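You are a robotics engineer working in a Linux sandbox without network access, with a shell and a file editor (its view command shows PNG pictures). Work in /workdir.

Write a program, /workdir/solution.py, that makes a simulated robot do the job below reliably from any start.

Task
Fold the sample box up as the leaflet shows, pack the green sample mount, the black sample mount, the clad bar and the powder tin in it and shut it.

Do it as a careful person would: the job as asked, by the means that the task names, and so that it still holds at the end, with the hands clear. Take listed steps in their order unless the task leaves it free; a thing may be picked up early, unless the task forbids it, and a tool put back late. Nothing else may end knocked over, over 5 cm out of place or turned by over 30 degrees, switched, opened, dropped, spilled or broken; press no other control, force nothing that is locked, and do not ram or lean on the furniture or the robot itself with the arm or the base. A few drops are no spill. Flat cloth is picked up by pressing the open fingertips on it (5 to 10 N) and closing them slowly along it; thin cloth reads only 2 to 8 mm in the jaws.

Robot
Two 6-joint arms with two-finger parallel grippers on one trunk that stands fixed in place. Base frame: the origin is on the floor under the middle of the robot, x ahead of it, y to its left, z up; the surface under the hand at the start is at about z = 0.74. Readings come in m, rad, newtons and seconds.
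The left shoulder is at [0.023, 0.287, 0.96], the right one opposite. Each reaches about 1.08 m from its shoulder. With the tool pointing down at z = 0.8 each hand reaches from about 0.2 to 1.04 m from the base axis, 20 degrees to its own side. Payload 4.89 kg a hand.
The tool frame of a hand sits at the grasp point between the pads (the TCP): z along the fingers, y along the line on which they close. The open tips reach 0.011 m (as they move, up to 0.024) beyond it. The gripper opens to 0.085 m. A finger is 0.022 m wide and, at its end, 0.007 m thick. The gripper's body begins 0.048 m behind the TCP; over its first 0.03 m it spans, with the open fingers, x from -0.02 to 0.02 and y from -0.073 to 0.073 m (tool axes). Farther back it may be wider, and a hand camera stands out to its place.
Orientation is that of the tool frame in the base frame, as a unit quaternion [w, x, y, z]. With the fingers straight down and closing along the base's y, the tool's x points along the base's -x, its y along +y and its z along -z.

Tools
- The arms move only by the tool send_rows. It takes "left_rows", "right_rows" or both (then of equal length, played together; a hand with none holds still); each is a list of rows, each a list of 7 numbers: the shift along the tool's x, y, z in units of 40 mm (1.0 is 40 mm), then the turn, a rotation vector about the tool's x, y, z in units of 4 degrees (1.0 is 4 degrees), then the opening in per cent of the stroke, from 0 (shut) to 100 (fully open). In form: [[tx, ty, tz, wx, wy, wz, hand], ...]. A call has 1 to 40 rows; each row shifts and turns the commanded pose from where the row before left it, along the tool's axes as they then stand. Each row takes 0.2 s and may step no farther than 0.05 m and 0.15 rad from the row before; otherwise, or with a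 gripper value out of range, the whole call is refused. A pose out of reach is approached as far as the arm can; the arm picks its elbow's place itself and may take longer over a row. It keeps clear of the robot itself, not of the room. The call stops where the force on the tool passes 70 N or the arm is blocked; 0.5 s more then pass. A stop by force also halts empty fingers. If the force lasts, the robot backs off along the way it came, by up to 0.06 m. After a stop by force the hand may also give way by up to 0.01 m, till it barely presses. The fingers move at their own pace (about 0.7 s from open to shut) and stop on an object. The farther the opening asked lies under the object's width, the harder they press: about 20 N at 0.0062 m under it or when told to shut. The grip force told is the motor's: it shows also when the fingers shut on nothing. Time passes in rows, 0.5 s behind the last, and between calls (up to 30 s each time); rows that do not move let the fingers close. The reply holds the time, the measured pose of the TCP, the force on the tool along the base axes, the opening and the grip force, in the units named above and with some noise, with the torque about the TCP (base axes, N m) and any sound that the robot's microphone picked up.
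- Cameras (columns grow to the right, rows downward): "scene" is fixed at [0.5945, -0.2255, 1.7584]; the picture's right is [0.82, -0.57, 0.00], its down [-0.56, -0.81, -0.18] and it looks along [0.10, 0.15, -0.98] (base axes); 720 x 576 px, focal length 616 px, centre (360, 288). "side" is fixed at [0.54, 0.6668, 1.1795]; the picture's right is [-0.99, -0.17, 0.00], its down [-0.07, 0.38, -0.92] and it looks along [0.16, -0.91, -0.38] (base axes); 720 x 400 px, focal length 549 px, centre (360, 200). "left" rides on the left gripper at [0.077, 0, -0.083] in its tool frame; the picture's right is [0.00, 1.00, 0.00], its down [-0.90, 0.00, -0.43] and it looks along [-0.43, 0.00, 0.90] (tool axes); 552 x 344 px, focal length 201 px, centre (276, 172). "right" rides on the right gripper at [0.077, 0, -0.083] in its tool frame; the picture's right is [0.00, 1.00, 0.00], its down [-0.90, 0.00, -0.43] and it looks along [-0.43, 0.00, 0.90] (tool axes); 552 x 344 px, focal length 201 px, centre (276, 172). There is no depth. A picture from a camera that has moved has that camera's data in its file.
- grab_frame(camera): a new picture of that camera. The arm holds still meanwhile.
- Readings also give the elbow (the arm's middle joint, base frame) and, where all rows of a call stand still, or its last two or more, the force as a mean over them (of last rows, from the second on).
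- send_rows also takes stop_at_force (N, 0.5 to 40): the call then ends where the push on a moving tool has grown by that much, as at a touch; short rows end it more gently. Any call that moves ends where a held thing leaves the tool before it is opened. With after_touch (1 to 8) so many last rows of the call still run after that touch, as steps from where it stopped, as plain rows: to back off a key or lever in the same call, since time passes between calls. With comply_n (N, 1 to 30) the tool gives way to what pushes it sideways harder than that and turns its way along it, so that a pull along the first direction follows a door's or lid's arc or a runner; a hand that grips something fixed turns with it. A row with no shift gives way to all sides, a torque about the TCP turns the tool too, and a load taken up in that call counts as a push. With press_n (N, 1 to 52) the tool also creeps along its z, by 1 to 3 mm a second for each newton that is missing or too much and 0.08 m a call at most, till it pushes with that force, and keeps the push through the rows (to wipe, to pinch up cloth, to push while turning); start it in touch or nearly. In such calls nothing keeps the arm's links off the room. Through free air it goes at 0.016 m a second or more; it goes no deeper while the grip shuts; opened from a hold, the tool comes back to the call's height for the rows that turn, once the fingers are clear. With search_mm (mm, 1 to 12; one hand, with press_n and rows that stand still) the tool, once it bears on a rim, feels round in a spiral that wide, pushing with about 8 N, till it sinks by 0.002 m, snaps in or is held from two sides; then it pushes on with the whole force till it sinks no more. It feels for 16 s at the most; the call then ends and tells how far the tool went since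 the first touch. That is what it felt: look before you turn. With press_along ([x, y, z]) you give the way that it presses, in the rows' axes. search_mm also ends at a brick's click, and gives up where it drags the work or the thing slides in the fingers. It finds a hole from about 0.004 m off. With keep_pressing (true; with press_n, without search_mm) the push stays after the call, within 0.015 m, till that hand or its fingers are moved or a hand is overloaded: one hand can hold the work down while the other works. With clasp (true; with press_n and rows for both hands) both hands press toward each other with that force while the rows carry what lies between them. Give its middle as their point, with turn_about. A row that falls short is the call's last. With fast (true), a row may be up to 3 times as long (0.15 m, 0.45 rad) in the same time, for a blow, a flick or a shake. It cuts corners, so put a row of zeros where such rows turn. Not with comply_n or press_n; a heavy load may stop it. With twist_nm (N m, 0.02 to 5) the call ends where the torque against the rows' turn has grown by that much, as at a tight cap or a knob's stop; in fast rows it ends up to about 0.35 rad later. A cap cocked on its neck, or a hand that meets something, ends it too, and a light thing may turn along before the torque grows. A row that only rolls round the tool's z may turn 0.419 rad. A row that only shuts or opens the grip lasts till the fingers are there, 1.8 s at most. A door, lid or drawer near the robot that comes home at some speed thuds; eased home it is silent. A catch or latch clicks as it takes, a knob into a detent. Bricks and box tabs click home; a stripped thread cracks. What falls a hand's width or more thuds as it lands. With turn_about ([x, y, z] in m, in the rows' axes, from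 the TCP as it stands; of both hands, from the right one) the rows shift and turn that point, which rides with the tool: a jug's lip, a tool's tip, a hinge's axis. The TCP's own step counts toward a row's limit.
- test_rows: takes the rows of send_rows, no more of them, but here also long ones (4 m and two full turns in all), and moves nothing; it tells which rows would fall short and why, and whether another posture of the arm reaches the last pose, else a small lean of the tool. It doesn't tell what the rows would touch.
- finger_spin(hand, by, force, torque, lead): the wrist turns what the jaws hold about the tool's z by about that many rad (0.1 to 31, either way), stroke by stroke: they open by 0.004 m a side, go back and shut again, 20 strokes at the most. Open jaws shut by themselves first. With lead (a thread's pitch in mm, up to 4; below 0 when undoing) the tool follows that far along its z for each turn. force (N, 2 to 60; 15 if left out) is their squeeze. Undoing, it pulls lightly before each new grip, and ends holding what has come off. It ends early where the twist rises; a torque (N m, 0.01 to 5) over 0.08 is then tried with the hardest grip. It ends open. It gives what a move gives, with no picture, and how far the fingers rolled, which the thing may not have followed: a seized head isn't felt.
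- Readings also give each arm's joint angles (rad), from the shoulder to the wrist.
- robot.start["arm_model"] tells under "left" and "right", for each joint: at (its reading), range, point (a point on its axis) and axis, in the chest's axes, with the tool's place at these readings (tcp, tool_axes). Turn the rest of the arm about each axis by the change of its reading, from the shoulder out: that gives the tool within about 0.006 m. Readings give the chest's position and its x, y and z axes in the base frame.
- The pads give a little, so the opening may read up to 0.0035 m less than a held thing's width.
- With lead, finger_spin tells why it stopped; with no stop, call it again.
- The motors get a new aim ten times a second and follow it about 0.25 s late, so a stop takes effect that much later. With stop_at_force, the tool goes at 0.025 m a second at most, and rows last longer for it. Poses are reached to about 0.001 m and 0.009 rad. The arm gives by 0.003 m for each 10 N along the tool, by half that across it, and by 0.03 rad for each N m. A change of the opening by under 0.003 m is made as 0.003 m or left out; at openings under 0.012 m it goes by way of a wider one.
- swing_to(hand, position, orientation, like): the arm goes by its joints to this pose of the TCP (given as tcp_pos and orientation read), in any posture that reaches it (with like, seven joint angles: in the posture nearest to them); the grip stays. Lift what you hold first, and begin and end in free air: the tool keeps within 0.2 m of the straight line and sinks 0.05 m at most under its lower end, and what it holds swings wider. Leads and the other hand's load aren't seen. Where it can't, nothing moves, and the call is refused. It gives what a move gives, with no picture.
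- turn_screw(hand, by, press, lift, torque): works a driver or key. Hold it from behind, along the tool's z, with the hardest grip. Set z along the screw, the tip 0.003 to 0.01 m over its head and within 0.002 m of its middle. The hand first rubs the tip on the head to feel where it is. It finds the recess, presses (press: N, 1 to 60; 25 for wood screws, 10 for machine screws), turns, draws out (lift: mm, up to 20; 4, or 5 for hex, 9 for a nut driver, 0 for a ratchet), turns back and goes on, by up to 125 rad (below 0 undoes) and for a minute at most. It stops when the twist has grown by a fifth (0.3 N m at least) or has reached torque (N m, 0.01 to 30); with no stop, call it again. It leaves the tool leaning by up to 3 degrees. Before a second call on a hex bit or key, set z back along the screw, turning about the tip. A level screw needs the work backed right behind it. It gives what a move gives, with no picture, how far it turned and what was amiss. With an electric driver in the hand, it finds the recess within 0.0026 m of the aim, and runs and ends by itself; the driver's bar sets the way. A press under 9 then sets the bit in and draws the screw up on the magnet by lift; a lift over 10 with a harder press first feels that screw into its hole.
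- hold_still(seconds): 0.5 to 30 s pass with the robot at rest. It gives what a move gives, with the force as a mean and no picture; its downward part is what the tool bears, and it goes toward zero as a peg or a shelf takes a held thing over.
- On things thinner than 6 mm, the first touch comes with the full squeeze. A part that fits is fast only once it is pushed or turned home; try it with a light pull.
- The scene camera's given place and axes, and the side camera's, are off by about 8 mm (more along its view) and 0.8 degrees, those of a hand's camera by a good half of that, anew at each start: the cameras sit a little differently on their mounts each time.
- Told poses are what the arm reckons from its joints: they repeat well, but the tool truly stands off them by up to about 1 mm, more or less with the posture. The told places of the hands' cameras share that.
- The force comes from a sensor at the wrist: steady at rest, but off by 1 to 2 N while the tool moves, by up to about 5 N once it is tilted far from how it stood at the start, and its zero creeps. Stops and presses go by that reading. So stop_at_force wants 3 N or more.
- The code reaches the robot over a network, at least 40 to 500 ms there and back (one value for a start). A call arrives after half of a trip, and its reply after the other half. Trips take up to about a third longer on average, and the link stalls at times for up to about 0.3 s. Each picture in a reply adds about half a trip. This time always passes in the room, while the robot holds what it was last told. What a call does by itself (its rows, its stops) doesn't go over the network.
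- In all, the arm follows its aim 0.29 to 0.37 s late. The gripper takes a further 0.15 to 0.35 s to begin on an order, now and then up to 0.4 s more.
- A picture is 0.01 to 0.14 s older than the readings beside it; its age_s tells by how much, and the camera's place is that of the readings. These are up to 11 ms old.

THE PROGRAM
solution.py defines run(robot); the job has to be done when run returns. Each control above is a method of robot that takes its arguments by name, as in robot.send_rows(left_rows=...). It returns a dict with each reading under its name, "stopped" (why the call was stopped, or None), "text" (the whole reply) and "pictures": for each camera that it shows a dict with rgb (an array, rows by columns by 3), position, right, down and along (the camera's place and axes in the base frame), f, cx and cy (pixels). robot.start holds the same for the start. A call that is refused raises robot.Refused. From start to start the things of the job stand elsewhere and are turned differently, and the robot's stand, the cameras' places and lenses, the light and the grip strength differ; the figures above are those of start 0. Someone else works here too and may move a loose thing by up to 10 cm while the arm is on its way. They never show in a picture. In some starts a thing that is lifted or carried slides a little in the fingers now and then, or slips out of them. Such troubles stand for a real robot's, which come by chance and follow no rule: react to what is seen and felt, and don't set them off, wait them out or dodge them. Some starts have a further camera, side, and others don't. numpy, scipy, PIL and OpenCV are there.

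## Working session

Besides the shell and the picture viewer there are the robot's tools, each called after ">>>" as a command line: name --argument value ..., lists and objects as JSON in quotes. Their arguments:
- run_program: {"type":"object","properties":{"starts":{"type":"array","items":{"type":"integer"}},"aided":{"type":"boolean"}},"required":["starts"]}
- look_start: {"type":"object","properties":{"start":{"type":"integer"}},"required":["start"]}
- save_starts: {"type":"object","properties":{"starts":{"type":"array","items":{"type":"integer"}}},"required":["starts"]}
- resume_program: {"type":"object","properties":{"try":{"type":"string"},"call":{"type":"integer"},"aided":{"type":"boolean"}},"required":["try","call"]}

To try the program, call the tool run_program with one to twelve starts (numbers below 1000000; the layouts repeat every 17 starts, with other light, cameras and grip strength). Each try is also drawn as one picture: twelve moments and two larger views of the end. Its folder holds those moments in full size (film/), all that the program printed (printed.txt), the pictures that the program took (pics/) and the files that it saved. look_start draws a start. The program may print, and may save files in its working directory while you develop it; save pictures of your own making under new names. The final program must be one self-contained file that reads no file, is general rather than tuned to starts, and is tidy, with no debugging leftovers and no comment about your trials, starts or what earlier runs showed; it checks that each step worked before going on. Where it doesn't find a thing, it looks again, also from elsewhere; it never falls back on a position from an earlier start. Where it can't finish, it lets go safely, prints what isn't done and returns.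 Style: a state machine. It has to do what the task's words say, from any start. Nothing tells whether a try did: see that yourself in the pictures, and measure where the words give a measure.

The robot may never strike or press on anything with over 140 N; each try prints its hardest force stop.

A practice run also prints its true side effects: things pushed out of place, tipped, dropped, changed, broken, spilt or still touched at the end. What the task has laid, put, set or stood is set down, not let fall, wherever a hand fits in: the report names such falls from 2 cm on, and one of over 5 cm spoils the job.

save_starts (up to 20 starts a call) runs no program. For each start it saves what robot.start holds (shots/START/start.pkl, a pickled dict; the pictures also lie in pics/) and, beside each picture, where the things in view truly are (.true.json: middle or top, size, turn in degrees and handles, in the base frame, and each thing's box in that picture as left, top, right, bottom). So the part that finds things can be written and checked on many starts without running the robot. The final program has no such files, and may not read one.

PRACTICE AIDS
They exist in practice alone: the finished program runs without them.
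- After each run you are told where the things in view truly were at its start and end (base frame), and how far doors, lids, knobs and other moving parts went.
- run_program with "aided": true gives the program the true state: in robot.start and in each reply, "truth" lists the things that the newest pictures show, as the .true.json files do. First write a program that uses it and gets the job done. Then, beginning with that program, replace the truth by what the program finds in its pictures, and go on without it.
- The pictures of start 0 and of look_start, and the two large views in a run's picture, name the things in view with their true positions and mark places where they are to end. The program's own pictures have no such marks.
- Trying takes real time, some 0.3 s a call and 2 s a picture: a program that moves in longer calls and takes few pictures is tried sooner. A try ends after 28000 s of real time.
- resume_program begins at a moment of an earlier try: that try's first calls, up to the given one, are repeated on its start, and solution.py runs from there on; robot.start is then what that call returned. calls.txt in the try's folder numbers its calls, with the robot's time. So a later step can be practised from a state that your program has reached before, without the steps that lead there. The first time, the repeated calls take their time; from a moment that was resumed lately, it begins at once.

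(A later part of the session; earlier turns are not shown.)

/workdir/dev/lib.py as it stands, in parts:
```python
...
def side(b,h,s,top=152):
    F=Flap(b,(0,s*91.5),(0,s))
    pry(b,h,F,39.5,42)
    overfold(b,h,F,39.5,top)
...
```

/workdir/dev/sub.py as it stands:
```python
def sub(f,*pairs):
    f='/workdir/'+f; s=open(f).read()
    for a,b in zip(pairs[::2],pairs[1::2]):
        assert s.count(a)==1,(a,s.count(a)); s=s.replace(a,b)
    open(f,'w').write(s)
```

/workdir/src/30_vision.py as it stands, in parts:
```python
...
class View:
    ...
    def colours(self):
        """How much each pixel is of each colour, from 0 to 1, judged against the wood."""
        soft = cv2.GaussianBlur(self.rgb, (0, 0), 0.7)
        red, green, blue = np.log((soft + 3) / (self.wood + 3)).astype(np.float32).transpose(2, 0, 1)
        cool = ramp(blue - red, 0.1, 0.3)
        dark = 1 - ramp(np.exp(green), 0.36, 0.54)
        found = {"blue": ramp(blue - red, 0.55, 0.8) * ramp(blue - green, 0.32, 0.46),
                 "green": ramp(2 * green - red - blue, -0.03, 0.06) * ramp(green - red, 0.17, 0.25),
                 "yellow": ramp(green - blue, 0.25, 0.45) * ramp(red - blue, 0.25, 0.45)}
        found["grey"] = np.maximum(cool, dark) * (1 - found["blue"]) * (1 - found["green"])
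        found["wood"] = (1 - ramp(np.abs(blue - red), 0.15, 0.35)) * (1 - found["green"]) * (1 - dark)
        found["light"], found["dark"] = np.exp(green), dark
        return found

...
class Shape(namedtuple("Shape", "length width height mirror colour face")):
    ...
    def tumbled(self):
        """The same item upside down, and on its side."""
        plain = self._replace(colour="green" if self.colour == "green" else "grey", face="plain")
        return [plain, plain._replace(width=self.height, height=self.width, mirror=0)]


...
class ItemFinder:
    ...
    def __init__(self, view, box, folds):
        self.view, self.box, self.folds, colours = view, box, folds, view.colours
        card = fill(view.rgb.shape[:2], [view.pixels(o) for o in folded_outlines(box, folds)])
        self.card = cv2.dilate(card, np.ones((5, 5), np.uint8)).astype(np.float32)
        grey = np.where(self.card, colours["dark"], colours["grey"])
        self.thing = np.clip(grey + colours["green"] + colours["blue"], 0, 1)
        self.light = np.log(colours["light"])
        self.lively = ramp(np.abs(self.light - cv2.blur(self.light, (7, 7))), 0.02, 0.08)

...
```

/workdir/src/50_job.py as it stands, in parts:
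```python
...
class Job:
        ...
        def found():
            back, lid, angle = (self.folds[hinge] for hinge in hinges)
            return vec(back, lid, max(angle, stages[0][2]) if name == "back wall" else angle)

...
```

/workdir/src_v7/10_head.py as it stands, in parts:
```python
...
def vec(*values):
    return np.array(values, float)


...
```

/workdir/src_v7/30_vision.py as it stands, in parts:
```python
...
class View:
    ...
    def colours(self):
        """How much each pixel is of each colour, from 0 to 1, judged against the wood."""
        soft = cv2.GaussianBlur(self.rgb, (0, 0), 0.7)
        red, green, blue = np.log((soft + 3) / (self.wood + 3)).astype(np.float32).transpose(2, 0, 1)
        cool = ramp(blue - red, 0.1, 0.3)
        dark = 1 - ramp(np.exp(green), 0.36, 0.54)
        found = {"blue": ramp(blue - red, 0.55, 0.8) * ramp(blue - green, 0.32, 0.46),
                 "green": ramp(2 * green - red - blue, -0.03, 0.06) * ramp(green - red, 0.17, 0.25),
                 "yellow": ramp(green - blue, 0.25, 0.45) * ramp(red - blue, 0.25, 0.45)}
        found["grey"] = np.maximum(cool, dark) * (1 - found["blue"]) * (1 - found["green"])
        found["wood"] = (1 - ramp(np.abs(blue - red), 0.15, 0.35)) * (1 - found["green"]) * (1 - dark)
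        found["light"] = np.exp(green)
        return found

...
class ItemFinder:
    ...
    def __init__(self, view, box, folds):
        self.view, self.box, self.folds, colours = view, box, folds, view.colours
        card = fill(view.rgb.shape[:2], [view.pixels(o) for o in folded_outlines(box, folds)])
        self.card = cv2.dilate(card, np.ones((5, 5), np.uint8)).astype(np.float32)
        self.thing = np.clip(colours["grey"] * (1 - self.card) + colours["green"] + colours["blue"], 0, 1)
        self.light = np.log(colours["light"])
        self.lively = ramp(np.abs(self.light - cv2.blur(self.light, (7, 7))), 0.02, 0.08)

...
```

```bash
cd /workdir && sed -n 1,440p src/50_job.py
```

```text
# ---------------------------------------------------------------- the job

REST = {"left": Pose(vec(330, 400, 260), down(180)), "right": Pose(vec(310, -360, 260), down(180))}
Hold = namedtuple("Hold", "hand x y camera lean toward force")
HOLD_FLOOR = {hand: Hold(hand, 35, 45 * s, 90 * s, 12, 90 * s, 48) for hand, s in SIDE.items()}
HOLD_FRONT = {hand: Hold(hand, -32, 40 * s, 135 * s, 22, 140 * s, 30) for hand, s in SIDE.items()}
HOLD_LID = Hold("left", 150, 40, 90, 15, 135, 48)

# A crease is made by bending a panel as far as `bend`; it then springs back to about `rest`.
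Crease = namedtuple("Crease", "hand hold length bend rest least")
CREASES = {
    "right side": Crease("right", HOLD_FLOOR["left"], 39.5, 152, 90, 72),
    "left side": Crease("left", HOLD_FLOOR["right"], 39.5, 152, 90, 72),
    "right wing": Crease("right", HOLD_LID, 31.3, 70, 39, 27),
}

# A panel of the lid is pinched at a point, by fingers that come from a heading on the flat blank.
# It is then led through stages: the angles of the back wall, the lid and the panel, and a wait.
Bend = namedtuple("Bend", "hand panel point come stages")
BENDS = {
    "back wall": Bend("right", "right wing", (160, -102), -60, [
        (93, 0, 68, 7), (52, 0, 68, 0), (45, 50, 68, 5), (48, 27, 64, 0)]),
    "right wing": Bend("right", "right wing", (221, -105), -30, [(49, 27, 124, 7), (49, 27, 66, 0)]),
    "left wing": Bend("left", "left wing", (221, 105), 30, [(49, 27, 124, 7), (49, 27, 66, 0)]),
    "flap": Bend("right", "flap", (274, -28), -26, [(42, -6, 124, 7), (42, 12, 68, 0)]),
}
ROLLED = {"front wall": 53.0, "wall top": 58.0, "inner wall": 28.0}
LOCKED = {"front wall": 89.0, "wall top": 88.0, "inner wall": 93.0}
AJAR = {"back wall": 87.0, "lid": 80.0, "flap": 80.0, "left wing": 88.0, "right wing": 88.0}
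SPRUNG = {"back wall": 52.0, "lid": 45.0, "flap": 98.0, "left wing": 66.0, "right wing": 66.0}
RECOVER = ("recover",)


def ears(side):
    return [side + " back ear", side + " front ear"]


def on_lid(back, lid, along, inward):
    """The x and z of a point that lies along the lid and inward of it, in box coordinates."""
    return (76.5 + 39 * cos(back) + along * cos(back + lid) - inward * sin(back + lid),
            1.5 + 39 * sin(back) + along * sin(back + lid) + inward * cos(back + lid))


class Job:
    """The state machine. Each state acts and looks; what is then known decides on the next state."""

    TRIES = {"place": 14, "pack": 10, "find_items": 8, "lock_front": 5}

    def __init__(self, robot):
        self.hands = Hands(robot)
        self.errors = {camera: np.zeros(6) for camera in (*HANDS, "scene")}
        self.box = self.table = self.clutter = self.fixtures = None
        self.holding = self.carrying = self.unconfirmed = None
        self.folds = dict(FLAT)
        self.guesses = [{}]
        self.items = {}
        self.faint, self.fallen, self.done = set(), set(), set()
        self.visits = Counter()

    def run(self):
        state = self.next_state()
        while state and self.visits[state] < self.TRIES.get(state[0], 4):
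            self.visits[state] += 1
            try:
                getattr(self, state[0])(*state[1:])
                state = self.next_state()
            except (Trouble, self.hands.robot.Refused) as trouble:
                print(f"{' '.join(state)}: {trouble}")
                if state != RECOVER:
                    state, self.visits[RECOVER] = RECOVER, 0
        self.withdraw()
        if state:
            print(f"Gave up at '{' '.join(state)}'. Not done: {', '.join(self.left_to_do())}.")
        else:
            print("The box is folded, packed and shut.")

    def next_state(self):
        if self.table is None:
            return ("survey",)
        if "shut" in self.done:
            return None
        if self.missing():
            return ("find_items",)
        state = self.next_fold() or next((("pack", name) for name in ITEMS if not self.packed(name)), ("shut",))
        if state == ("shut",) and self.folds["flap"] < 80 and self.slope() < 110 and self.visits["squeeze_flap",] < 3:
            state = ("squeeze_flap",)
        if any(map(self.in_box, ITEMS)):
            return state
        if state[0] != "pack":
            room = self.room_needed()
            for name, item in self.items.items():
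                if room.distance(item.points()).min() < 4 and self.visits["park", name] < 4:
                    return ("park", name)
        return state if self.well_placed(state) else ("place", *state)

    def next_fold(self):
        def creased(name):
            return self.folds[name] >= CREASES[name].least

        if "lock" not in self.done:
            for side in ("right", "left"):
                if not creased(side + " side") and max(self.folds[ear] for ear in ears(side)) < 45:
                    return ("crease", side + " side")
            for side in ("left", "right"):
                if side not in self.done:
                    return ("turn_ears", side)
            return ("lock_front",) if self.folds["wall top"] > 35 else ("roll_front",)
        if any(map(self.in_box, ITEMS)):
            return None
        if self.slope() < 25:
            return ("bend", "back wall") if creased("right wing") else ("crease", "right wing")
        for name in ("right wing", "left wing", "flap"):
            if name not in self.done or self.folds[name] < 50:
                return ("bend", name if self.slope() > 60 else "back wall")
        return ("bend", "flap") if self.slope() > 66 and self.visits["bend", "flap"] < 3 else None

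    def slope(self):
        """The lid's angle to the table: 0 when it lies flat, 180 when it is shut."""
        return self.folds["back wall"] + self.folds["lid"]

    def station(self, state):
        at_edge, near = stations(self.table)
        return near if "lock" in self.done and state[0] not in ("pack", "shut") else at_edge

    def is_flat(self):
        return max(self.folds.values()) < 30

    def well_placed(self, state):
        """Whether the box is near enough its station. Only the flat blank can be turned."""
        goal = self.station(state)
        off = vec(self.box.x - goal.x, self.box.y - goal.y, wrap(self.box.yaw - goal.yaw) * self.is_flat())
        strict = self.is_flat() and self.visits[("place", *state)] < 10
        return (np.abs(off) < ((10, 20, 6) if strict else (15, 32, 10))).all()

    def room_needed(self):
        works = stations(self.table)
        return room_needed(self.box, self.folds, strokes(self.box, works[0]), works)

    def missing(self):
        return [name for name in ITEMS if name not in self.items]

    def others(self, *names):
        return [item for name, item in self.items.items() if name not in names]

    def in_box(self, name):
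        return "lock" in self.done and name in self.items \
            and (np.abs(self.box.from_table(self.items[name].origin)[:2]) < (74, 90)).all()

    def packed(self, name):
        return name in self.done and self.in_box(name)

    def left_to_do(self):
        folding = ["folding the box"] if self.table is None or self.next_fold() else []
        return folding + [f"packing the {name}" for name in ITEMS if not self.packed(name)] + ["shutting the box"]

    # ------------------------------------------------------------ looking

    def view(self, camera):
        picture = self.hands.picture(camera)
        return View(camera, picture, self.errors[camera], np.vstack([self.hands.balls(hand) for hand in HANDS]))

    def expect(self, folds, *mishaps):
        """Notes what the next moves should make of these folds, and what else they might."""
        self.guesses = [folds, *mishaps, {name: self.folds[name] for name in folds}]
        self.folds.update(folds)

    def look(self, *hands):
        """Finds the box near its last place, and measures the folds that may have changed."""
        views = [self.view(camera) for camera in (*hands, "scene")]
        fit = self.measure(views, self.box)
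        if fit.match < 0.6:
            fit = best([fit, self.measure(views, self.box_in(views[-1]).place)])
        if fit.match < 0.5 or fit.doubt > 1.0:
            raise Trouble("the box is not as expected")
        self.box_moved(fit.place)
        self.folds = fit.folds
        self.guesses = [{name: fit.folds[name] for name in ("back wall", "lid") if fit.folds[name] > 25}]
        return views[-1]

    def box_in(self, scene):
        """How the scene shows the box, which may have been pushed or moved."""
        fits = []
        for guess in self.guesses:
            folds = {**self.folds, **guess}
            found = search_box(scene, folds, self.box, 150, self.box.yaw + np.arange(-60, 61, 3))
            places = [Place(x, y, found.yaw) for x, y, _ in spots_round(found, 12, 12)] if found else []
            fits += [fit_box([scene], place, folds, list(guess)) for place in [self.box] + places]
        return best(fits)

    def measure(self, views, place):
        """The best fit that comes of the guesses; a good one ends the search."""
        fits = []
        for guess in self.guesses:
            fits.append(fit_folds(views, place, {**self.folds, **guess}, list(guess)))
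            if fits[-1].match > 0.68:
                break
        return best(fits)

    def box_moved(self, place):
        for name in list(filter(self.in_box, ITEMS)):
            shape, was = self.items[name]
            x, y, _ = place.to_table(self.box.from_table(was.origin))
            self.items[name] = Item(shape, Place(x, y, was.yaw + place.yaw - self.box.yaw))
        self.box = place

    def look_for_items(self, view, names):
        """Searches the view for these items, wherever nothing else is known to stand."""
        front, wall, line = self.table
        spots = table_spots(4, (front, front + 500), (wall, min(line + 250, 450)))
        if self.fixtures:
            spots = spots[self.fixtures.distance(spots) > 8]
        for other in self.others(*names):
            spots = spots[np.linalg.norm(spots - other.origin, axis=1) > 28]
        wanted = {name: [ITEMS[name]] + ITEMS[name].tumbled() * (name in self.fallen) for name in names}
        found = ItemFinder(view, self.box, self.folds).search(wanted, spots)
        self.items.update(found)
        self.done -= set(found)
        return not self.missing()

    def map_table(self, scene):
        """Checks where the items are, looks for those that have gone, and maps what else stands about.

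        A faint item, which it took a hand's camera to find, is not given up because the scene fails to show it.
        """
        finder, lost = ItemFinder(scene, self.box, self.folds), self.missing()
        for name, item in list(self.items.items()):
            found = finder.near(item)
            if found and not self.packed(name):
                self.items[name] = found
            elif not found and finder.shows(item):
                lost.append(name)
                if not self.packed(name) and name not in self.faint:
                    del self.items[name]
        if lost:
            self.look_for_items(scene, lost)
        self.clutter = find_clutter(scene, self.table, self.box, self.folds, self.items.values())
        if self.fixtures is None and not self.missing():
            self.fixtures = self.clutter

    def survey(self):
        """Finds the flat blank, learns from it how the cameras sit, and maps the table."""
        self.hands.travel(240, **REST)
        scene = self.view("scene")
        place = search_box(scene, FLAT)
        if place is None:
            place = self.search_with_hands(lambda view: search_box(view, FLAT))
        self.box = fit_box([scene], place, FLAT).place
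        yaw = (self.box.yaw + 90) % 180 - 90 + 10 * (self.visits["survey",] - 1)
        middle = Place(*self.box.to_table((60, 0, 0))[:2], yaw)
        spots = {"right": [((-40, -40, 130), down(-90, 8, 180)), ((-110, 0, 140), down(180, 5))],
                 "left": [((-70, 60, 140), down(90, 15, 135)), ((-130, 10, 140), down(180, 15, 135))]}
        views = [scene]
        for hand in spots:
            for point, axes in spots[hand]:
                self.hands.travel(130, **{hand: tip_pose(middle, point, axes)})
                views.append(self.view(hand))
            self.hands.travel(180, **{hand: REST[hand]})
        places = [search_box(view, FLAT, self.box, 80, self.box.yaw + np.arange(-4, 5, 2)) for view in views]
        if None in places:
            raise Trouble("a camera does not show the blank")
        box, errors, sound = calibrate(views, places)
        if not sound:
            raise Trouble("the cameras do not agree on the blank")
        self.box, self.errors = box, errors
        scene = self.view("scene")
        self.table = find_table(scene, box)
        if self.table is None:
            raise Trouble("the table's edges are not in sight")
        self.map_table(scene)

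    def search_with_hands(self, find):
        """Looks over the table with the hands' cameras until `find` finds something."""
        front = self.table.front if self.table else 480
        for hand, spots in (("left", [(60, 60), (60, -120)]), ("right", [(60, -380), (220, -380), (60, -220)])):
            for x, y in spots:
                self.hands.travel(200, **{hand: tip_pose(TABLE, (front + x, y, 200), down(180, 10))})
                found = find(self.view(hand))
                if found:
                    break
            self.hands.travel(200, **{hand: REST[hand]})
            if found:
                return found
        raise Trouble("nothing found")

    def overview(self):
        self.let_go(to_rest=True)
        self.map_table(self.look())

    def find_items(self):
        self.overview()
        if self.missing():
            self.faint.update(self.missing())
            self.search_with_hands(lambda view: self.look_for_items(view, self.missing()))
            self.clutter = find_clutter(self.view("scene"), self.table, self.box, self.folds, self.items.values())

    # ------------------------------------------------------------ holding and moving the box

    def at(self, point, axes, opening=0.0, edge=(0, 0, 0), step=40.0):
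        return tip_pose(self.box, point, axes, opening, edge)._replace(step=step)

    def headroom(self):
        """A height at which fingertips pass over the box."""
        return max(70.0, folded_rims(self.box, self.folds)[0][:, 2].max() + 20)

    def let_go(self, to_rest=False):
        """Takes both hands off the box, each to its own side."""
        self.holding = None
        height = max(self.headroom(), 175 * to_rest)
        x, y, _ = self.box.to_table(PIVOT)
        aside = {hand: tip_pose(TABLE, (min(x, 680), max(y + 200 * s, self.table.wall + 210), height + 20), down(180))
                 for hand, s in SIDE.items()}
        self.hands.travel(height, **(REST if to_rest else aside))

    def hold(self, hold):
        """Pins the box to the table with one hand's shut fingers."""
        if self.holding == hold:
            return
        self.let_go()
        axes = down(hold.camera, hold.lean, hold.toward)
        self.hands.travel(self.headroom(), **{hold.hand: self.at((hold.x, hold.y, 60), axes)})
        self.look(*HANDS)
        self.hands.move(hold.hand, self.at((hold.x, hold.y, 60), axes))
        self.hands.lower(**{hold.hand: self.at((hold.x, hold.y, 9), axes)})
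        self.hands.press(hold.hand, hold.force)
        self.hands.press(hold.hand, hold.force, self.hands.force(hold.hand) * (0.4, 0.4, 0))
        if self.hands.force(hold.hand)[2] < 0.7 * hold.force or self.hands.tip(hold.hand)[2] > 10:
            raise Trouble("the box is not pinned down")
        self.holding = hold

    def place(self, *next_state):
        """One stroke that slides the box toward its station: with two hands while it is flat."""
        goal = strokes(self.box, self.station(next_state))[0]
        self.let_go()
        if self.is_flat():
            fingers = drag_grips(self.box, goal, self.table, self.hands.arms)
        else:
            fingers = {"left": (vec(20, 0, 0), down(120, 15))}
        self.hands.travel(self.headroom(), **{
            hand: self.at(point + 60 * Z, axes) for hand, (point, axes) in fingers.items()})
        self.look(*fingers)
        self.hands.move_both({hand: [self.at(point + z * Z, axes) for z in (60, 40)]
                              for hand, (point, axes) in fingers.items()})
        self.hands.lower(**{hand: self.at(point + 11 * Z, axes) for hand, (point, axes) in fingers.items()})
        for hand in fingers:
            if not self.hands.feel(hand, -12 * Z):
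                raise Trouble("no card under the finger")
        way = between(self.box, goal, 16)
        self.hands.move_both({hand: [carried(raised(self.hands.aim[hand], -5), self.box, place)._replace(step=8)
                                     for place in [self.box] + way] for hand in fingers})
        self.box_moved(way[12])
        self.hands.move_both({hand: slow(4, raised(self.hands.aim[hand], 16)) for hand in fingers})
        self.let_go()
        self.box_moved(self.box_in(self.view("scene")).place)
        self.look(*HANDS)

    # ------------------------------------------------------------ folding

    def hover(self, hand, pose):
        """Brings the hand over its work and looks at the box from there."""
        self.hands.travel(self.headroom(), **{hand: pose})
        before = self.box
        self.look(*HANDS)
        if np.linalg.norm(self.box.origin - before.origin) > 12 or abs(wrap(self.box.yaw - before.yaw)) > 8:
            raise Trouble("the box has moved")
        self.hands.take_aim(hand, loaded=False)

    def feel_edge(self, hand, edge, way, expected):
        """Feels inward for a cut edge of the card; tells how far outside `expected` it lies."""
        off = 6.0
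        for _ in range(3):
            touched = self.hands.feel(hand, -(off + 6) * self.box.axes @ way)
            off = (self.box.from_table(self.hands.tip(hand, edge)) - expected) @ way
            if off < 2.5:
                break
        if touched and abs(off) < 3.5:
            return off
        raise Trouble("the card's edge is not where it was seen")

    def crease(self, name):
        """Lifts a panel by its edge, gets under it, and bends it over far enough to stay up."""
        crease, hands = CREASES[name], self.hands
        hand, length, way = crease.hand, crease.length, PANELS[name].way
        hinge, axes, grip, before = PANELS[name].hinge * (1, 1, 0), down(bearing(way)), length - 7, self.folds[name]

        def at(out, z, step):
            return self.at(hinge + way * out + Z * z, axes, 0, BACK_EDGE, step)

        def arc(angles, radius, step):
            return [at(radius * cos(a) + 1.3 * sin(a), 1.5 + radius * sin(a) - 1.3 * cos(a), step) for a in angles]

        self.hold(crease.hold)
        self.hover(hand, at(length + 6, 60, 40))
        self.expect({name: crease.rest, **{ear: -19.0 for ear in PANELS if PANELS[ear].parent == name}})
        hands.move(hand, at(length + 6, 40, 20))
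        hands.lower(**{hand: at(length + 6, 6, 5)})
        if not hands.feel(hand, -10 * Z) or abs(hands.tip(hand)[2]) > 2.8:
            raise Trouble("no bare table beside the " + name)
        hinge[2] = hands.tip(hand)[2]
        hands.move(hand, at(length + 6, 4, 5))
        hands.take_aim(hand, loaded=False)
        hands.move(hand, at(length + 6, 1.1 if before < 12 else 0.3, 3))
        if before < 12:
            hinge += way * self.feel_edge(hand, BACK_EDGE, way, hinge + way * length)
            hands.move(hand, at(length, 0.3, 3), at(grip, 0.2, 3), *arc((8, 16, 24, 32, 40), grip, 3),
                       at(length + 4, 0.6 * length, 10), at(length + 4, 5, 10), at(length + 3, 0.3, 4))
        bend = min(crease.bend + 8 * (self.visits["crease", name] - 1) * (before > crease.rest / 2), 172)
        hands.move(hand, at(grip + 2, 0.3, 3), *arc((10, 20, 30, *np.linspace(45, min(bend, 90), 4)), grip, 3))
        if hands.tip(hand)[2] < grip - 7:
            raise Trouble("the finger is caught under the " + name)
        if bend < 110:
            hands.wait(7)
            hands.move(hand, at(length + 2, grip, 8), at(length + 2, 60, 20))
        else:
            height = 1.5 + length * sin(bend) - 1.5 * cos(bend)
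            hands.move(hand, *arc([110], grip, 5), *arc([125], grip + 1, 5), *arc([138], grip + 3, 5),
                       at(-length - 1, height + 1, 3), at(-length - 1, height - 2, 3))
            hands.wait(3)
            hands.shift(hand, Z * np.clip(1.3 * (hinge[2] + height - hands.tip(hand)[2]), -5, 5))
            hands.wait(4)
            hands.move(hand, at(6 - length, length + 8, 8), at(6 - length, 65, 20))
        self.hover(hand, at(length - 10, 70, 40))

    def turn_ears(self, hand):
        """Swings the two ears of one side in across the box, then sets the side upright again."""
        s, hands = SIDE[hand], self.hands
        axes, side, before = down(90 * s), hand + " side", dict(self.folds)

        def at(end, angle, gap=0.0, z=20.0, step=10.0):
            along, across = vec(end * cos(angle), -s * sin(angle), 0), vec(end * sin(angle), s * cos(angle), 0)
            off = CARD / 2 + gap + 7 * abs(across[0]) + 11 * abs(across[1])
            return self.at(vec(73 * end, 91.5 * s, z) + 33 * along + off * across, axes, step=step)

        self.hold(HOLD_FLOOR[OTHER[hand]])
        self.hover(hand, self.at((0, 120 * s, 70), axes))
        self.expect(dict.fromkeys([side, *ears(hand)], 90.0))
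        for ear, end in zip(ears(hand), (1, -1)):
            if before[ear] < 68:
                start = np.clip(before[ear] - 26, -60, -35) if before[ear] < 40 else before[ear] - 30
                hands.move(hand, at(end, start, 12, 65, 40))
```

```bash
cd /workdir && sed -n 440,880p src/50_job.py
```

```text
                hands.move(hand, at(end, start, 12, 65, 40))
                hands.lower(**{hand: at(end, start, 12)})
                hands.move(hand, *[at(end, angle) for angle in np.linspace(start + 5, 157, 14)])
                hands.wait(5)
                hands.move(hand, *[at(end, angle, step=15) for angle in (130, 100, 70)], at(end, 70, z=65, step=20))
        hands.move(hand, *[self.at((0, y * s, z), axes, 0, BACK_EDGE, step) for y, z, step in (
            (107.5, 65, 40), (107.5, 30, 15), (89.3, 31.5, 4), (107.5, 30, 10), (107.5, 65, 20))])
        self.hover(hand, self.at((0, 110 * s, 80), axes))
        if min(self.folds[name] for name in [side, *ears(hand)]) >= 68:
            self.done.add(hand)

    def roll_front(self):
        """Lifts the front strip, which overhangs the table, and rolls it over the ears."""
        hands, axes, hinge = self.hands, down(180), vec(-76.5, 0, 0)

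        def at(x, z, step):
            return self.at(hinge + vec(x + 76.5, 0, z), axes, 0, BACK_EDGE, step)

        self.hold(HOLD_FLOOR["left"])
        self.hover("right", at(-166, 70, 40))
        flat = self.folds["front wall"] < 8
        self.expect(ROLLED)
        hands.move("right", at(-166, 30, 20))
        hands.lower(right=at(-166, -6, 5))
        if flat:
            hinge -= X * self.feel_edge("right", BACK_EDGE, -X, hinge - 83 * X)
        lift = [at(-76.5 - 79 * cos(a), 79 * sin(a) - max(6, 1 + a / 10), 3.5) for a in range(0, 101, 10)]
        roll = [at(x, z, 5) for x, z in ((-52, 65), (-42, 59), (-34, 53), (-30, 46), (-28, 40), (-28, 34),
                                         (-28, 28), (-30, 22), (-32, 17), (-32, 11))]
        hands.move("right", *lift, *roll)
        hands.wait(5)
        hands.move("right", at(-24, 45, 10), at(-50, 70, 10), at(-100, 90, 10))
        self.hover("right", at(-100, 100, 40))

    def straddle(self, front, back, step=4.0, y=0.0):
        """The right hand across a fold, its two fingertips at these x and z."""
        span, (x, z) = vec(*back) - front, (vec(*back) + front) / 2
        return self.at((x, y, z), down(-90, bearing(span), 180), np.linalg.norm(span), step=step)

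    def swing_inner_wall(self):
        """Pinches the inner wall toward the front wall, lifting it until its tabs scrape past the floor."""
        hands, at = self.hands, self.straddle

        def follow(*tips):
            for outer, inner in tips:
                hands.insist({"right": [at(outer, inner)]})

        hands.move("right", at((-125, 80), (-70, 112), 40), at((-112, 28), (-57, 64), 15))
        follow(((-95, 28), (-44, 66)), ((-78, 28), (-36, 64)), ((-78, 28), (-50, 59)), ((-78, 28), (-49, 46)),
               ((-78, 28), (-47, 37)))
        for _ in range(4):
            follow(((-79, 27), (-46, 29)), ((-79, 20), (-50, 21)), ((-79, 16), (-55, 16)), ((-78, 14), (-60, 14)))
            hands.insist({"right": [at((-73.1, 14), (-73, 14))] * 5})
            for _ in range(9):
                if hands.opening("right") < 10.5:
                    return
                hands.shift("right", 1.5 * Z)
            hands.grip("right", 30)
        raise Trouble("the inner wall does not come round")

    def lock_front(self):
        """Folds the inner wall down and pushes its tabs into the floor's slots until both click."""
        hands, at = self.hands, self.straddle
        self.hold(HOLD_FLOOR["left"])
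        self.hover("right", at((-125, 80), (-70, 112), 40))
        if self.folds["front wall"] > 75:
            hands.move("right", at((-88, 70), (-58, 70), 40))
        else:
            hands.clicks = 0
            self.expect(ROLLED)
            self.swing_inner_wall()
            hands.grip("right", 30)
        self.expect(LOCKED)
        hands.move("right", at((-88, 13), (-58, 13), 10))
        hands.take_aim("right", loaded=False)
        hands.insist({"right": [at((-73.1, 13), (-73, 13))] * 6})
        while hands.clicks < 2 and hands.force("right")[2] < 34 and hands.aim["right"].point[2] > 18:
            hands.shift("right", -1.5 * Z)
        hands.grip("right", 30)
        hands.move("right", at((-88, 70), (-58, 70), 15))
        hands.move("right", *[self.at((-72, 0, 70), down(-90))] * 3, self.at((-72, 0, 48), down(-90), step=10))
        hands.press("right", 25)
        hands.move("right", self.at((-72, 0, 70), down(-90), step=10))
        if hands.clicks >= 2:
            self.expect({"front wall": LOCKED["front wall"]})
        self.hover("right", self.at((-40, -20, 90), down(-90)))
        if self.folds["front wall"] > 78 and (hands.clicks >= 2 or self.visits["lock_front",] >= 4):
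            self.done.add("lock")

    def bend(self, name):
        """Pinches a panel of the lid and leads the back wall, the lid and that panel through their stages."""
        hands, (hand, panel, point, come, stages) = self.hands, BENDS[name]
        hinges = ("back wall", "lid", panel)

        def at(angles, opening=0.0, off=0.0, step=8.0):
            axes, shift = panel_frames(self.box, {**self.folds, **dict(zip(hinges, angles))})[panel]
            along, across = -heading(come), -SIDE[hand] * Z
            tool = axes @ np.stack([np.cross(across, along), across, along], 1)
            tcp = vec(*point, CARD / 2) - along * (off + tip_length(opening))
            return Pose(shift + axes @ tcp, tool, opening, step)

        def found():
            back, lid, angle = (self.folds[hinge] for hinge in hinges)
            return vec(back, lid, max(angle, stages[0][2]) if name == "back wall" else angle)

        self.hold(HOLD_FRONT[OTHER[hand]])
        self.hover(hand, at(found(), 42, 48, 40))
        angles = found()
        self.expect(dict(zip(hinges, stages[-1])))
        hands.move(hand, at(angles, 42, 35, 20), at(angles, 42, 7), at(angles, 20, 2), at(angles))
        hands.grip(hand, 0)
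        if not 1.2 < hands.opening(hand) < 6:
            raise Trouble(f"the {panel} is not between the fingers")
        for *stage, seconds in stages:
            if hands.move(hand, *map(at, np.linspace(angles, stage, 9)[1:])):
                raise Trouble(f"the {panel} slipped from the fingers")
            if seconds:
                hands.wait(seconds)
            angles = stage
        hands.insist({hand: [at(angles, 36, 3)] * 4})
        hands.insist({hand: [at(angles, 36, 48, 12)]})
        self.done.add(name)
        self.let_go()
        self.look(*HANDS)

    # ------------------------------------------------------------ moving the items

    def ground(self, place):
        """The height at which an item stands there: on the card or on the table."""
        lying = [outline for outline in folded_outlines(self.box, self.folds) if outline[:, 2].max() < 8]
        return CARD * any(inside(outline, place.origin) for outline in lying)

    def surroundings(self, name):
        return Surroundings(self.hands.arms, self.table, self.clutter, self.box, self.folds, self.others(name))

    def parking_spot(self, name):
        """The nearest spot of bare table that is out of the way and easy for a hand to get at."""
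        (front, wall, line), item = self.table, self.items[name]
        spots = table_spots(8, (front + 45, min(front + 450, 860)), (wall + 185, min(line, 150) + 120))
        room = np.min([self.room_needed().distance(spots) - item.shape.length / 2 + 35,
                       self.clutter.distance(spots) - 15,
                       *[np.linalg.norm(spots - other.origin, axis=1) - 35 for other in self.others(name)]], 0)
        far = np.linalg.norm(spots - item.origin, axis=1)
        return spots[np.argmin(far + 30 * np.maximum(50 - room, 0))]

    def park(self, name):
        """Sets an item down where it is out of the way."""
        self.overview()
        if name not in self.items:
            return
        (shape, place), spot = self.items[name], self.parking_spot(name)
        goal = Place(spot[0], spot[1], place.yaw)
        grasp = self.surroundings(name).choose([
            (grasp, grasp.hand, [grasp_pose(grasp, spot, lift, 18) for spot in (place, goal) for lift in (0, 75)],
             grasp_cost(grasp, place, self.box)) for grasp in grasps(shape, (0, 12, -12, 24, -24, 34, -34))])
        if grasp is None:
            self.draw_out(name)
        else:
            self.carry(name, grasp, [goal])

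    def draw_out(self, name):
        """Draws an item into the open with shut fingertips pressed on its top. One on its rim tips over."""
        hands, (shape, place), around = self.hands, self.items[name], self.surroundings(name)
        top, options = place.origin + Z * (self.ground(place) + shape.height), []
        headings = (place.yaw + 90, place.yaw - 90) if shape.height > UNDER_LID else range(0, 360, 30)
        for toward, hand, side in product(headings, HANDS, (1, -1)):
            pull = (32 if self.in_box(name) else 70) * heading(toward)
            pose = tip_pose(TABLE, top, down(toward + 90 * side, 45, toward), 0, (0, 7 * side, 0))
            room = around.table_room(place.origin + np.outer((0, 0.4, 0.7, 1), pull))
            if room[1:].min() > min(room[0], shape.length / 2) + 3:
                poses = [raised(pose, 60), pose, pose._replace(point=pose.point + pull)]
                options.append(((hand, pose, pull), hand, poses, -room[-1] / 2))
        choice = around.choose(options)
        if choice is None:
            raise Trouble("no way to get at the " + name)
        hand, pose, pull = choice
        found = self.approach(name, hand, raised(pose, 60))
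        if found:
            del self.items[name]
            hands.lower(**{hand: pose._replace(point=pose.point + found.origin + 56 * Z - top)})
            if not hands.feel(hand, (top[2] - 62) * Z):
                raise Trouble(f"the {name} is not under the fingers")
            hands.shift(hand, -2 * Z)
            hands.shift(hand, pull, 6)
            hands.shift(hand, 50 * Z, 10)

    def slot(self, name):
        """The item's own place in the box or, if that is taken, the nearest free one."""
        shape = self.items[name].shape
        spots = table_spots(2, (-64 + shape.width / 2, 69 - shape.width / 2),
                            (-76 + shape.length / 2, 77 - shape.length / 2))
        cost = np.linalg.norm(spots[:, :2] - PACKING[name], axis=1)
        rim = spots[:, None] + shape.rim(90)[0]
        for other in self.others(name):
            gap = np.linalg.norm(rim[:, :, None] - self.box.from_table(other.points(0, [0])), axis=3).min((1, 2))
            cost += 100 * np.maximum(6 - gap, 0)
        return self.box.to_table(spots[np.argmin(cost)])

    def packing_moves(self, name):
        """The ways of taking an item to its slot, as options to choose from. It comes in over a side."""
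        (shape, place), (x, y, _) = self.items[name], self.slot(name)
        gate = self.box.to_table((-10, np.copysign(205, self.box.from_table(place.origin)[1]), 0))
        gate, foot = (place.origin, CARD) if self.in_box(name) else (gate, 0.0)
        for grasp in grasps(shape, [0]):
            for yaw in np.array((180, 90, 270)) - grasp.camera if shape.is_round else (90, 270):
                way = [Place(gate[0], gate[1], place.yaw), Place(gate[0], gate[1], self.box.yaw + yaw),
                       Place(x, y, self.box.yaw + yaw)]
                poses = [grasp_pose(grasp, place, lift, 18) for lift in (foot, 75)]
                poses += [grasp_pose(grasp, way[-1], CARD, 9)]
                poses += [grasp_pose(grasp, spot, CARRY_HEIGHT) for spot in between(place, way[0], 2)]
                twist = abs(wrap(way[-1].yaw - place.yaw))
                yield (grasp, way), grasp.hand, poses, grasp_cost(grasp, place, self.box) + twist / 40

    def pack(self, name):
        """Sets an item down on the box's floor. One that has fallen in is taken up and set down anew."""
        self.overview()
        if name not in self.items or self.packed(name):
            return
        on_rim = self.items[name].shape.height > UNDER_LID
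        choice = None if on_rim else self.surroundings(name).choose(list(self.packing_moves(name)))
        if self.in_box(name) and self.visits["pack", name] > 7:
            self.done.add(name)
        elif choice:
            self.carry(name, *choice)
        elif on_rim or self.in_box(name):
            self.draw_out(name)
        else:
            self.park(name)

    def approach(self, name, hand, pose):
        """Brings the hand over an item and tells where that is, or None if it has to be looked for again.

        An item that only the scene's camera finds, but twice in the same place, counts as being there.
        """
        shape, planned = self.items[name]
        self.hands.travel(175, **{hand: pose})
        self.hands.take_aim(hand, loaded=False)
        found = ItemFinder(self.view(hand), self.box, self.folds).near(self.items[name])
        if found:
            turned = (not shape.is_round) * ((found.place.yaw - planned.yaw + 90) % 180 - 90)
            return found.place._replace(yaw=planned.yaw + turned)
        if self.unconfirmed and np.linalg.norm(self.unconfirmed.origin - planned.origin) < 5:
            return planned
        self.unconfirmed = planned
        self.faint.discard(name)
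        return None

    def carry(self, name, grasp, way):
        """Takes the item, carries it low by way of these places, and sets it down by touch."""
        hands, hand = self.hands, grasp.hand
        place = self.approach(name, hand, grasp_pose(grasp, self.items[name].place, 75, 18))
        if place is None:
            return
        shape, _ = self.items.pop(name)
        hands.move(hand, grasp_pose(grasp, place, 35, 18)._replace(step=20))
        hands.lower(**{hand: grasp_pose(grasp, place, self.ground(place), 18)})
        hands.grip(hand, grasp.width - 10, 5)
        if not -5 < hands.opening(hand) - grasp.width < 3:
            raise Trouble(f"the {name} is not between the fingers")
        self.carrying = (hand, grasp_pose(grasp, place, self.ground(place), -10), grasp.width)
        poses = [grasp_pose(grasp, spot, CARRY_HEIGHT, -10)._replace(step=20) for spot in [place] + way]
        if hands.move(hand, *poses) or hands.opening(hand) < grasp.width - 6:
            self.carrying = None
            self.fallen.add(name)
            raise Trouble(f"the {name} slipped out of the fingers")
        self.set_down(grasp_pose(grasp, way[-1], self.ground(way[-1]), -10))
        self.items[name] = Item(shape, way[-1])
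        if self.in_box(name):
            self.done.add(name)
        hands.shift(hand, 60 * Z, 20)

    def set_down(self, pose):
        """Lowers the held item until it stands, and opens the fingers."""
        hand, _, width = self.carrying
        if self.hands.move(hand, raised(pose, 14)._replace(step=5), stop_at_force=5) == "touch":
            raise Trouble("the item came down on something")
        self.hands.feel(hand, -18 * Z, 3.5)
        self.hands.grip(hand, width + 9)
        self.carrying = None

    # ------------------------------------------------------------ shutting

    def on_lid_corner(self, back, lid, along, tilt, y, over=0.0, lean=30.0, opening=44.0, step=8.0):
        """The right hand with one finger on the lid and the other, if open, beside the right wing."""
        axes = turn(Y, tilt) @ down(180, lean, -90)
        edge = (11 * np.clip((180 - back - lid - tilt) / 5, -1, 1), opening / 2, 0)
        x, z = on_lid(back, lid, along + edge[0], -CARD / 2)
        return self.at(vec(x, y, z) + over * axes[:, 2], axes, opening, edge, step)

    def at_left_wing(self, lid, y, step):
        x, z = on_lid(90, lid, 112, 22)
        return self.at((x, y, z), turn(Y, 0.7 * (90 - lid)) @ down(90, 25), 0, BACK_EDGE, step)

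    def at_front_wall(self, x, z, step=40.0, y=45.0):
        return self.at((x, y, z), down(180, 20), 0, BACK_EDGE, step)

    def hold_front_wall(self, right):
        """Pins the box by its front wall with the left hand, and brings the right to this pose."""
        self.hands.travel(self.headroom(), left=self.at_front_wall(-71, 52, y=58), right=right)
        self.hands.press("left", 14)
        if not 34 < self.hands.tip("left")[2] < 45:
            raise Trouble("the front wall is not under the finger")

    def squeeze_flap(self):
        """Tips the lid forward and squeezes the flap against it, so that the flap stays square."""
        hands = self.hands

        def over(back, lid, behind, above, step):
            x, z = vec(*on_lid(back, lid, 143, 0)) + (behind, above)
            return self.straddle((x - 84, z), (x, z), step, -40)

        def at(flap, slack=0.0, back=90.0, roll=0.0):
            """The fingers roll on the lid and on the flap's edge; sliding, they would buckle the lid."""
            behind, across = vec(-50, -CARD / 2, 0), heading(12 + 0.43 * flap + roll)
            span = min((32 * heading(flap) - behind) @ across + slack, 84)
            tips = behind + span * across, behind
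            return self.straddle(*(on_lid(back, 25, 143 + u, w) for u, w, _ in tips), 4, -40)

        self.let_go()
        self.look(*HANDS)
        back, lid = self.folds["back wall"], self.folds["lid"]
        self.hold_front_wall(over(back, lid, 16, 55, 40))
        self.expect({"back wall": 48.0, "lid": 23.0, "flap": 98.0})
        forward = [over(angle, lid, 2, -18, 8) for angle in np.linspace(back, 85 - lid, 4)]
        hands.insist({"right": [over(back, lid, 16, -18, 15), *forward, at(65, 40, 68, 15), at(65, 20)]})
        for flap in range(65, 170, 20):
            hands.insist({"right": [at(flap)] * 2})
        hands.wait(7)
        hands.insist({"right": [at(flap, 10) for flap in (165, 145, 125, 105, 85)]})
        hands.insist({"right": [over(70, 20, 2, -18, 8), over(45, 18, 10, -18, 8), over(45, 18, 10, 60, 15)]})
        self.let_go()
        self.look(*HANDS)

    def lower_lid(self):
        """Brings the lid over and steers its wings inside the sides."""
        hands, corner, wing = self.hands, self.on_lid_corner, self.at_left_wing
        behind, aside = down(180, 30, -90), self.at((-80, 135, 110), down(120, 20))
        way = [self.at((250, -80, 130), behind, 44), corner(38, 0, 130, 10, -65, 22, step=20)]
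        way += [corner(*angles, -65, over) for *angles, over in (
            (50, 0, 130, 12, 22), (65, 0, 130, 15, 22), (80, 0, 112, 25, 0), (90, 5, 96, 35, 0),
            (90, 20, 96, 45, 0), (90, 34, 102, 45, 0))]

        def steer(lid, slack=0.0):
            hands.insist({"left": [wing(lid - 2, 83 + slack, 5)],
                          "right": [corner(90, lid, 110, min(45, 90 - lid), -45 - slack, step=5)]})

        self.hold_front_wall(self.at((250, -90, 160), behind, 44))
        self.expect(AJAR, SPRUNG)
        hands.move("right", *way[:2])
        hands.insist({"right": [*way[2:], corner(90, 44, 110, 45, -65)]})
        hands.wait(5)
        hands.insist({"right": [corner(90, 34, 110, 45, -65)]})
        hands.shift("left", self.box.axes @ (-10, 10, 25))
        hands.take_aim("left", loaded=False)
        hands.move("left", aside, wing(32, 115, 40), wing(32, 103, 4))
        for lid in (34, 44, 51, 58, 65, 72):
            steer(lid)
            if np.linalg.norm(hands.force("right")) > 13:
                steer(34)
                steer(34, 25)
                hands.move("left", aside)
                hands.insist({"right": way[::-1]})
                raise Trouble("a wing of the lid is caught")
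        hands.insist({"left": [wing(70, 110, 5)], "right": [corner(90, 72, 110, 18, -45, lean=0, step=5)]})
        hands.move("left", self.at((-60, 125, 90), down(130, 20)))

    def shut(self):
        """Lowers the lid, steers the flap inside the front wall, and presses the lid home."""
        hands, front = self.hands, self.at_front_wall

        def on_top(lid, step):
            return self.on_lid_corner(90, lid, 110, max(0, 90 - lid), -45, lean=0, opening=0, step=step)

        self.overview()
        if not all(map(self.packed, ITEMS)):
            return
        self.let_go()
        self.look(*HANDS)
        if self.slope() < 140:
            self.lower_lid()
        else:
            self.expect(AJAR, SPRUNG)
            hands.travel(self.headroom(), left=front(-110, 90), right=on_top(55, 40))
        hands.move_both({"left": [front(-110, 75), front(-95, 51)], "right": [on_top(72, 8)]})
        hands.move("left", front(-64, 51, 3))
        hands.move("right", on_top(80, 3))
        hands.move("left", front(-90, 56, 8))
        hands.move("right", on_top(85, 4), on_top(90, 4), on_top(93, 4), stop_at_force=15)
        is_home = hands.tip("right")[2] < 41
        hands.wait(7 if is_home else 0.5)
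        hands.shift("right", 12 * Z, 4)
        self.let_go()
        self.look(*HANDS)
        if is_home and 176 < self.slope() < 188 and min(self.folds[name] for name in AJAR) > 45:
            self.done.add("shut")

    # ------------------------------------------------------------ when something goes wrong

    def free_hands(self):
        """Puts back what a hand carries, and lifts both hands off whatever they touch."""
        hands = self.hands
        if self.carrying:
            hand, origin, _ = self.carrying
            hands.take_aim(hand)
            now, over = hands.aim[hand], raised(origin, CARRY_HEIGHT)._replace(step=20)
            hands.move(hand, raised(now, over.point[2] - now.point[2]), over)
            self.set_down(origin)
        for hand in HANDS:
            hands.take_aim(hand)
            if hands.opening(hand) > 1.2:
                hands.grip(hand, min(hands.opening(hand) + 14, STROKE))
            hands.insist({hand: slow(6, raised(hands.aim[hand], max(0, 60 - hands.tip(hand)[2])))})
        self.holding = None

    def recover(self):
        """Takes the hands away and finds out afresh how the box and the items lie."""
        self.free_hands()
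        self.hands.travel(200, **REST)
        if self.table is None:
            return
        scene = self.view("scene")
        place, self.folds, *_ = self.box_in(scene)
        self.box_moved(place)
        self.let_go()
        if self.visits[RECOVER] > 1:
            free = AJAR if "lock" in self.done else ["left side", "right side", *ears("left"), *ears("right"), *ROLLED]
            self.guesses.append({name: self.folds[name] for name in free})
        self.look(*HANDS)
        self.map_table(scene)

    def withdraw(self):
        try:
            self.free_hands()
            self.hands.travel(200, **REST)
        except (Trouble, self.hands.robot.Refused) as trouble:
            print(f"The hands could not be taken all the way back: {trouble}")


def run(robot):
    Job(robot).run()
```

```bash
cd /workdir && cat dev/sub.py dev/p_drop.py dev/build.py && python3 - <<'E'
exec(open('dev/sub.py').read())
sub('src/30_vision.py',
'''        found["light"], found["dark"] = np.exp(green), dark
''','''        found["light"] = np.exp(green)
''',
'''        grey = np.where(self.card, colours["dark"], colours["grey"])
        self.thing = np.clip(grey + colours["green"] + colours["blue"], 0, 1)
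''','''        self.thing = np.clip(colours["grey"] * (1 - self.card) + colours["green"] + colours["blue"], 0, 1)
''',
'''        """The same item upside down, and on its side."""
        plain = self._replace(colour="green" if self.colour == "green" else "grey", face="plain")
        return [plain, plain._replace(width=self.height, height=self.width, mirror=0)]
''','''        """The same item upside down, and on its side. A disc on its rim looks like a smaller block."""
        plain = self._replace(colour="green" if self.colour == "green" else "grey", face="plain")
        length, height, mirror = self.width * vec(0.92, 0.85, 0.2) if self.is_round else (self.length, self.width, 0)
        return [plain, plain._replace(length=length, width=self.height, height=height, mirror=mirror)]
''')
E
ls runs | tail -20; cat runs/056_start104/calls.txt | sed -n 385,400p
```

```text
def sub(f,*pairs):
    f='/workdir/'+f; s=open(f).read()
    for a,b in zip(pairs[::2],pairs[1::2]):
        assert s.count(a)==1,(a,s.count(a)); s=s.replace(a,b)
    open(f,'w').write(s)
DROP=eval(A['drop'])
a='''        if hands.move(hand, *poses) or hands.opening(hand) < grasp.width - 6:
'''
assert s.count(a)==1
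s=s.replace(a,'''        if DROP.get(name) and len(way) > 1:
            y = DROP[name].pop(0); g, e = (self.box.from_table(p.origin) for p in way[-2:]); t = (abs(g[1]) - y) / abs(g[1] - e[1])
            hands.move(hand, *poses[:-1], poses[-2]._replace(point=poses[-2].point + t * (poses[-1].point - poses[-2].point)))
            hands.grip(hand, grasp.width + 8); self.carrying = None; self.fallen.add(name)
            raise Trouble("dropped for the test")
'''+a)
s=s.replace('RECOVER = ("recover",)\n','RECOVER = ("recover",)\nDROP=%r\n'%DROP)
# build.py [final] | [stop=STATE] [from=runs/xxx:CALL]
import sys,glob,base64,zlib,pickle,re
A=dict(a.split('=',1) if '=' in a else (a,1) for a in sys.argv[1:])
s=''.join(open(f).read().rstrip('\n')+'\n\n' for f in sorted(glob.glob('/workdir/src/*.py'))).rstrip('\n')+'\n'
if 'final' not in A:
    st='';c0=0;first={}
    if 'from' in A:
        r,c0=A['from'].split(':'); st=base64.b64encode(zlib.compress(open(f'/workdir/runs/{r}/state_{c0}.pkl','rb').read())).decode()
        m=pickle.load(open('/workdir/shots/0/start.pkl','rb'))
    s+=f"\nSTOP={A.get('stop','')!r}\nCALL0={c0}\nSTATE={st!r}\nCHEAT={'cheat' in A}\n"+open('/workdir/dev/hook.py').read()
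if 'patch' in A: exec(open('/workdir/dev/'+A['patch']).read())
open('/workdir/solution.py','w').write(s); compile(s,'solution.py','exec')
056_start103
056_start104
056_start107
056_start108
056_start109
056_start110
057_start121
057_start122
057_start123
057_start127
057_start128
057_start129
057_start130
057_start131
057_start132
057_start133
057_start134
057_start136
059_start109
060_start109
385 821.1 s grab_frame
386 821.4 s grab_frame
387 824.4 s send_rows
388 826.5 s send_rows
389 828.0 s send_rows
390 832.3 s send_rows
391 834.0 s send_rows
392 837.8 s send_rows
393 838.0 s grab_frame
394 840.0 s grab_frame
395 840.3 s grab_frame
396 840.5 s grab_frame
397 847.5 s send_rows
398 847.7 s grab_frame
399 854.5 s send_rows
400 854.6 s grab_frame
```

```bash
cd /workdir && ls runs/056_start104 | head -50; grep -n "" runs/056_start104/log.txt | sed -n 1,80p | cut -c1-170 | grep -i "state\|pack\|squeeze\|shut" | head -30
```

```text
calls.txt
film
film.png
log.txt
pics
printed.txt
shots.pkl
solution.py
state_0.pkl
state_118.pkl
state_13.pkl
state_137.pkl
state_166.pkl
state_181.pkl
state_222.pkl
state_237.pkl
state_25.pkl
state_251.pkl
state_278.pkl
state_307.pkl
state_332.pkl
state_357.pkl
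state_382.pkl
state_396.pkl
state_408.pkl
state_41.pkl
state_420.pkl
state_433.pkl
state_447.pkl
state_459.pkl
state_483.pkl
state_516.pkl
state_57.pkl
state_87.pkl
```

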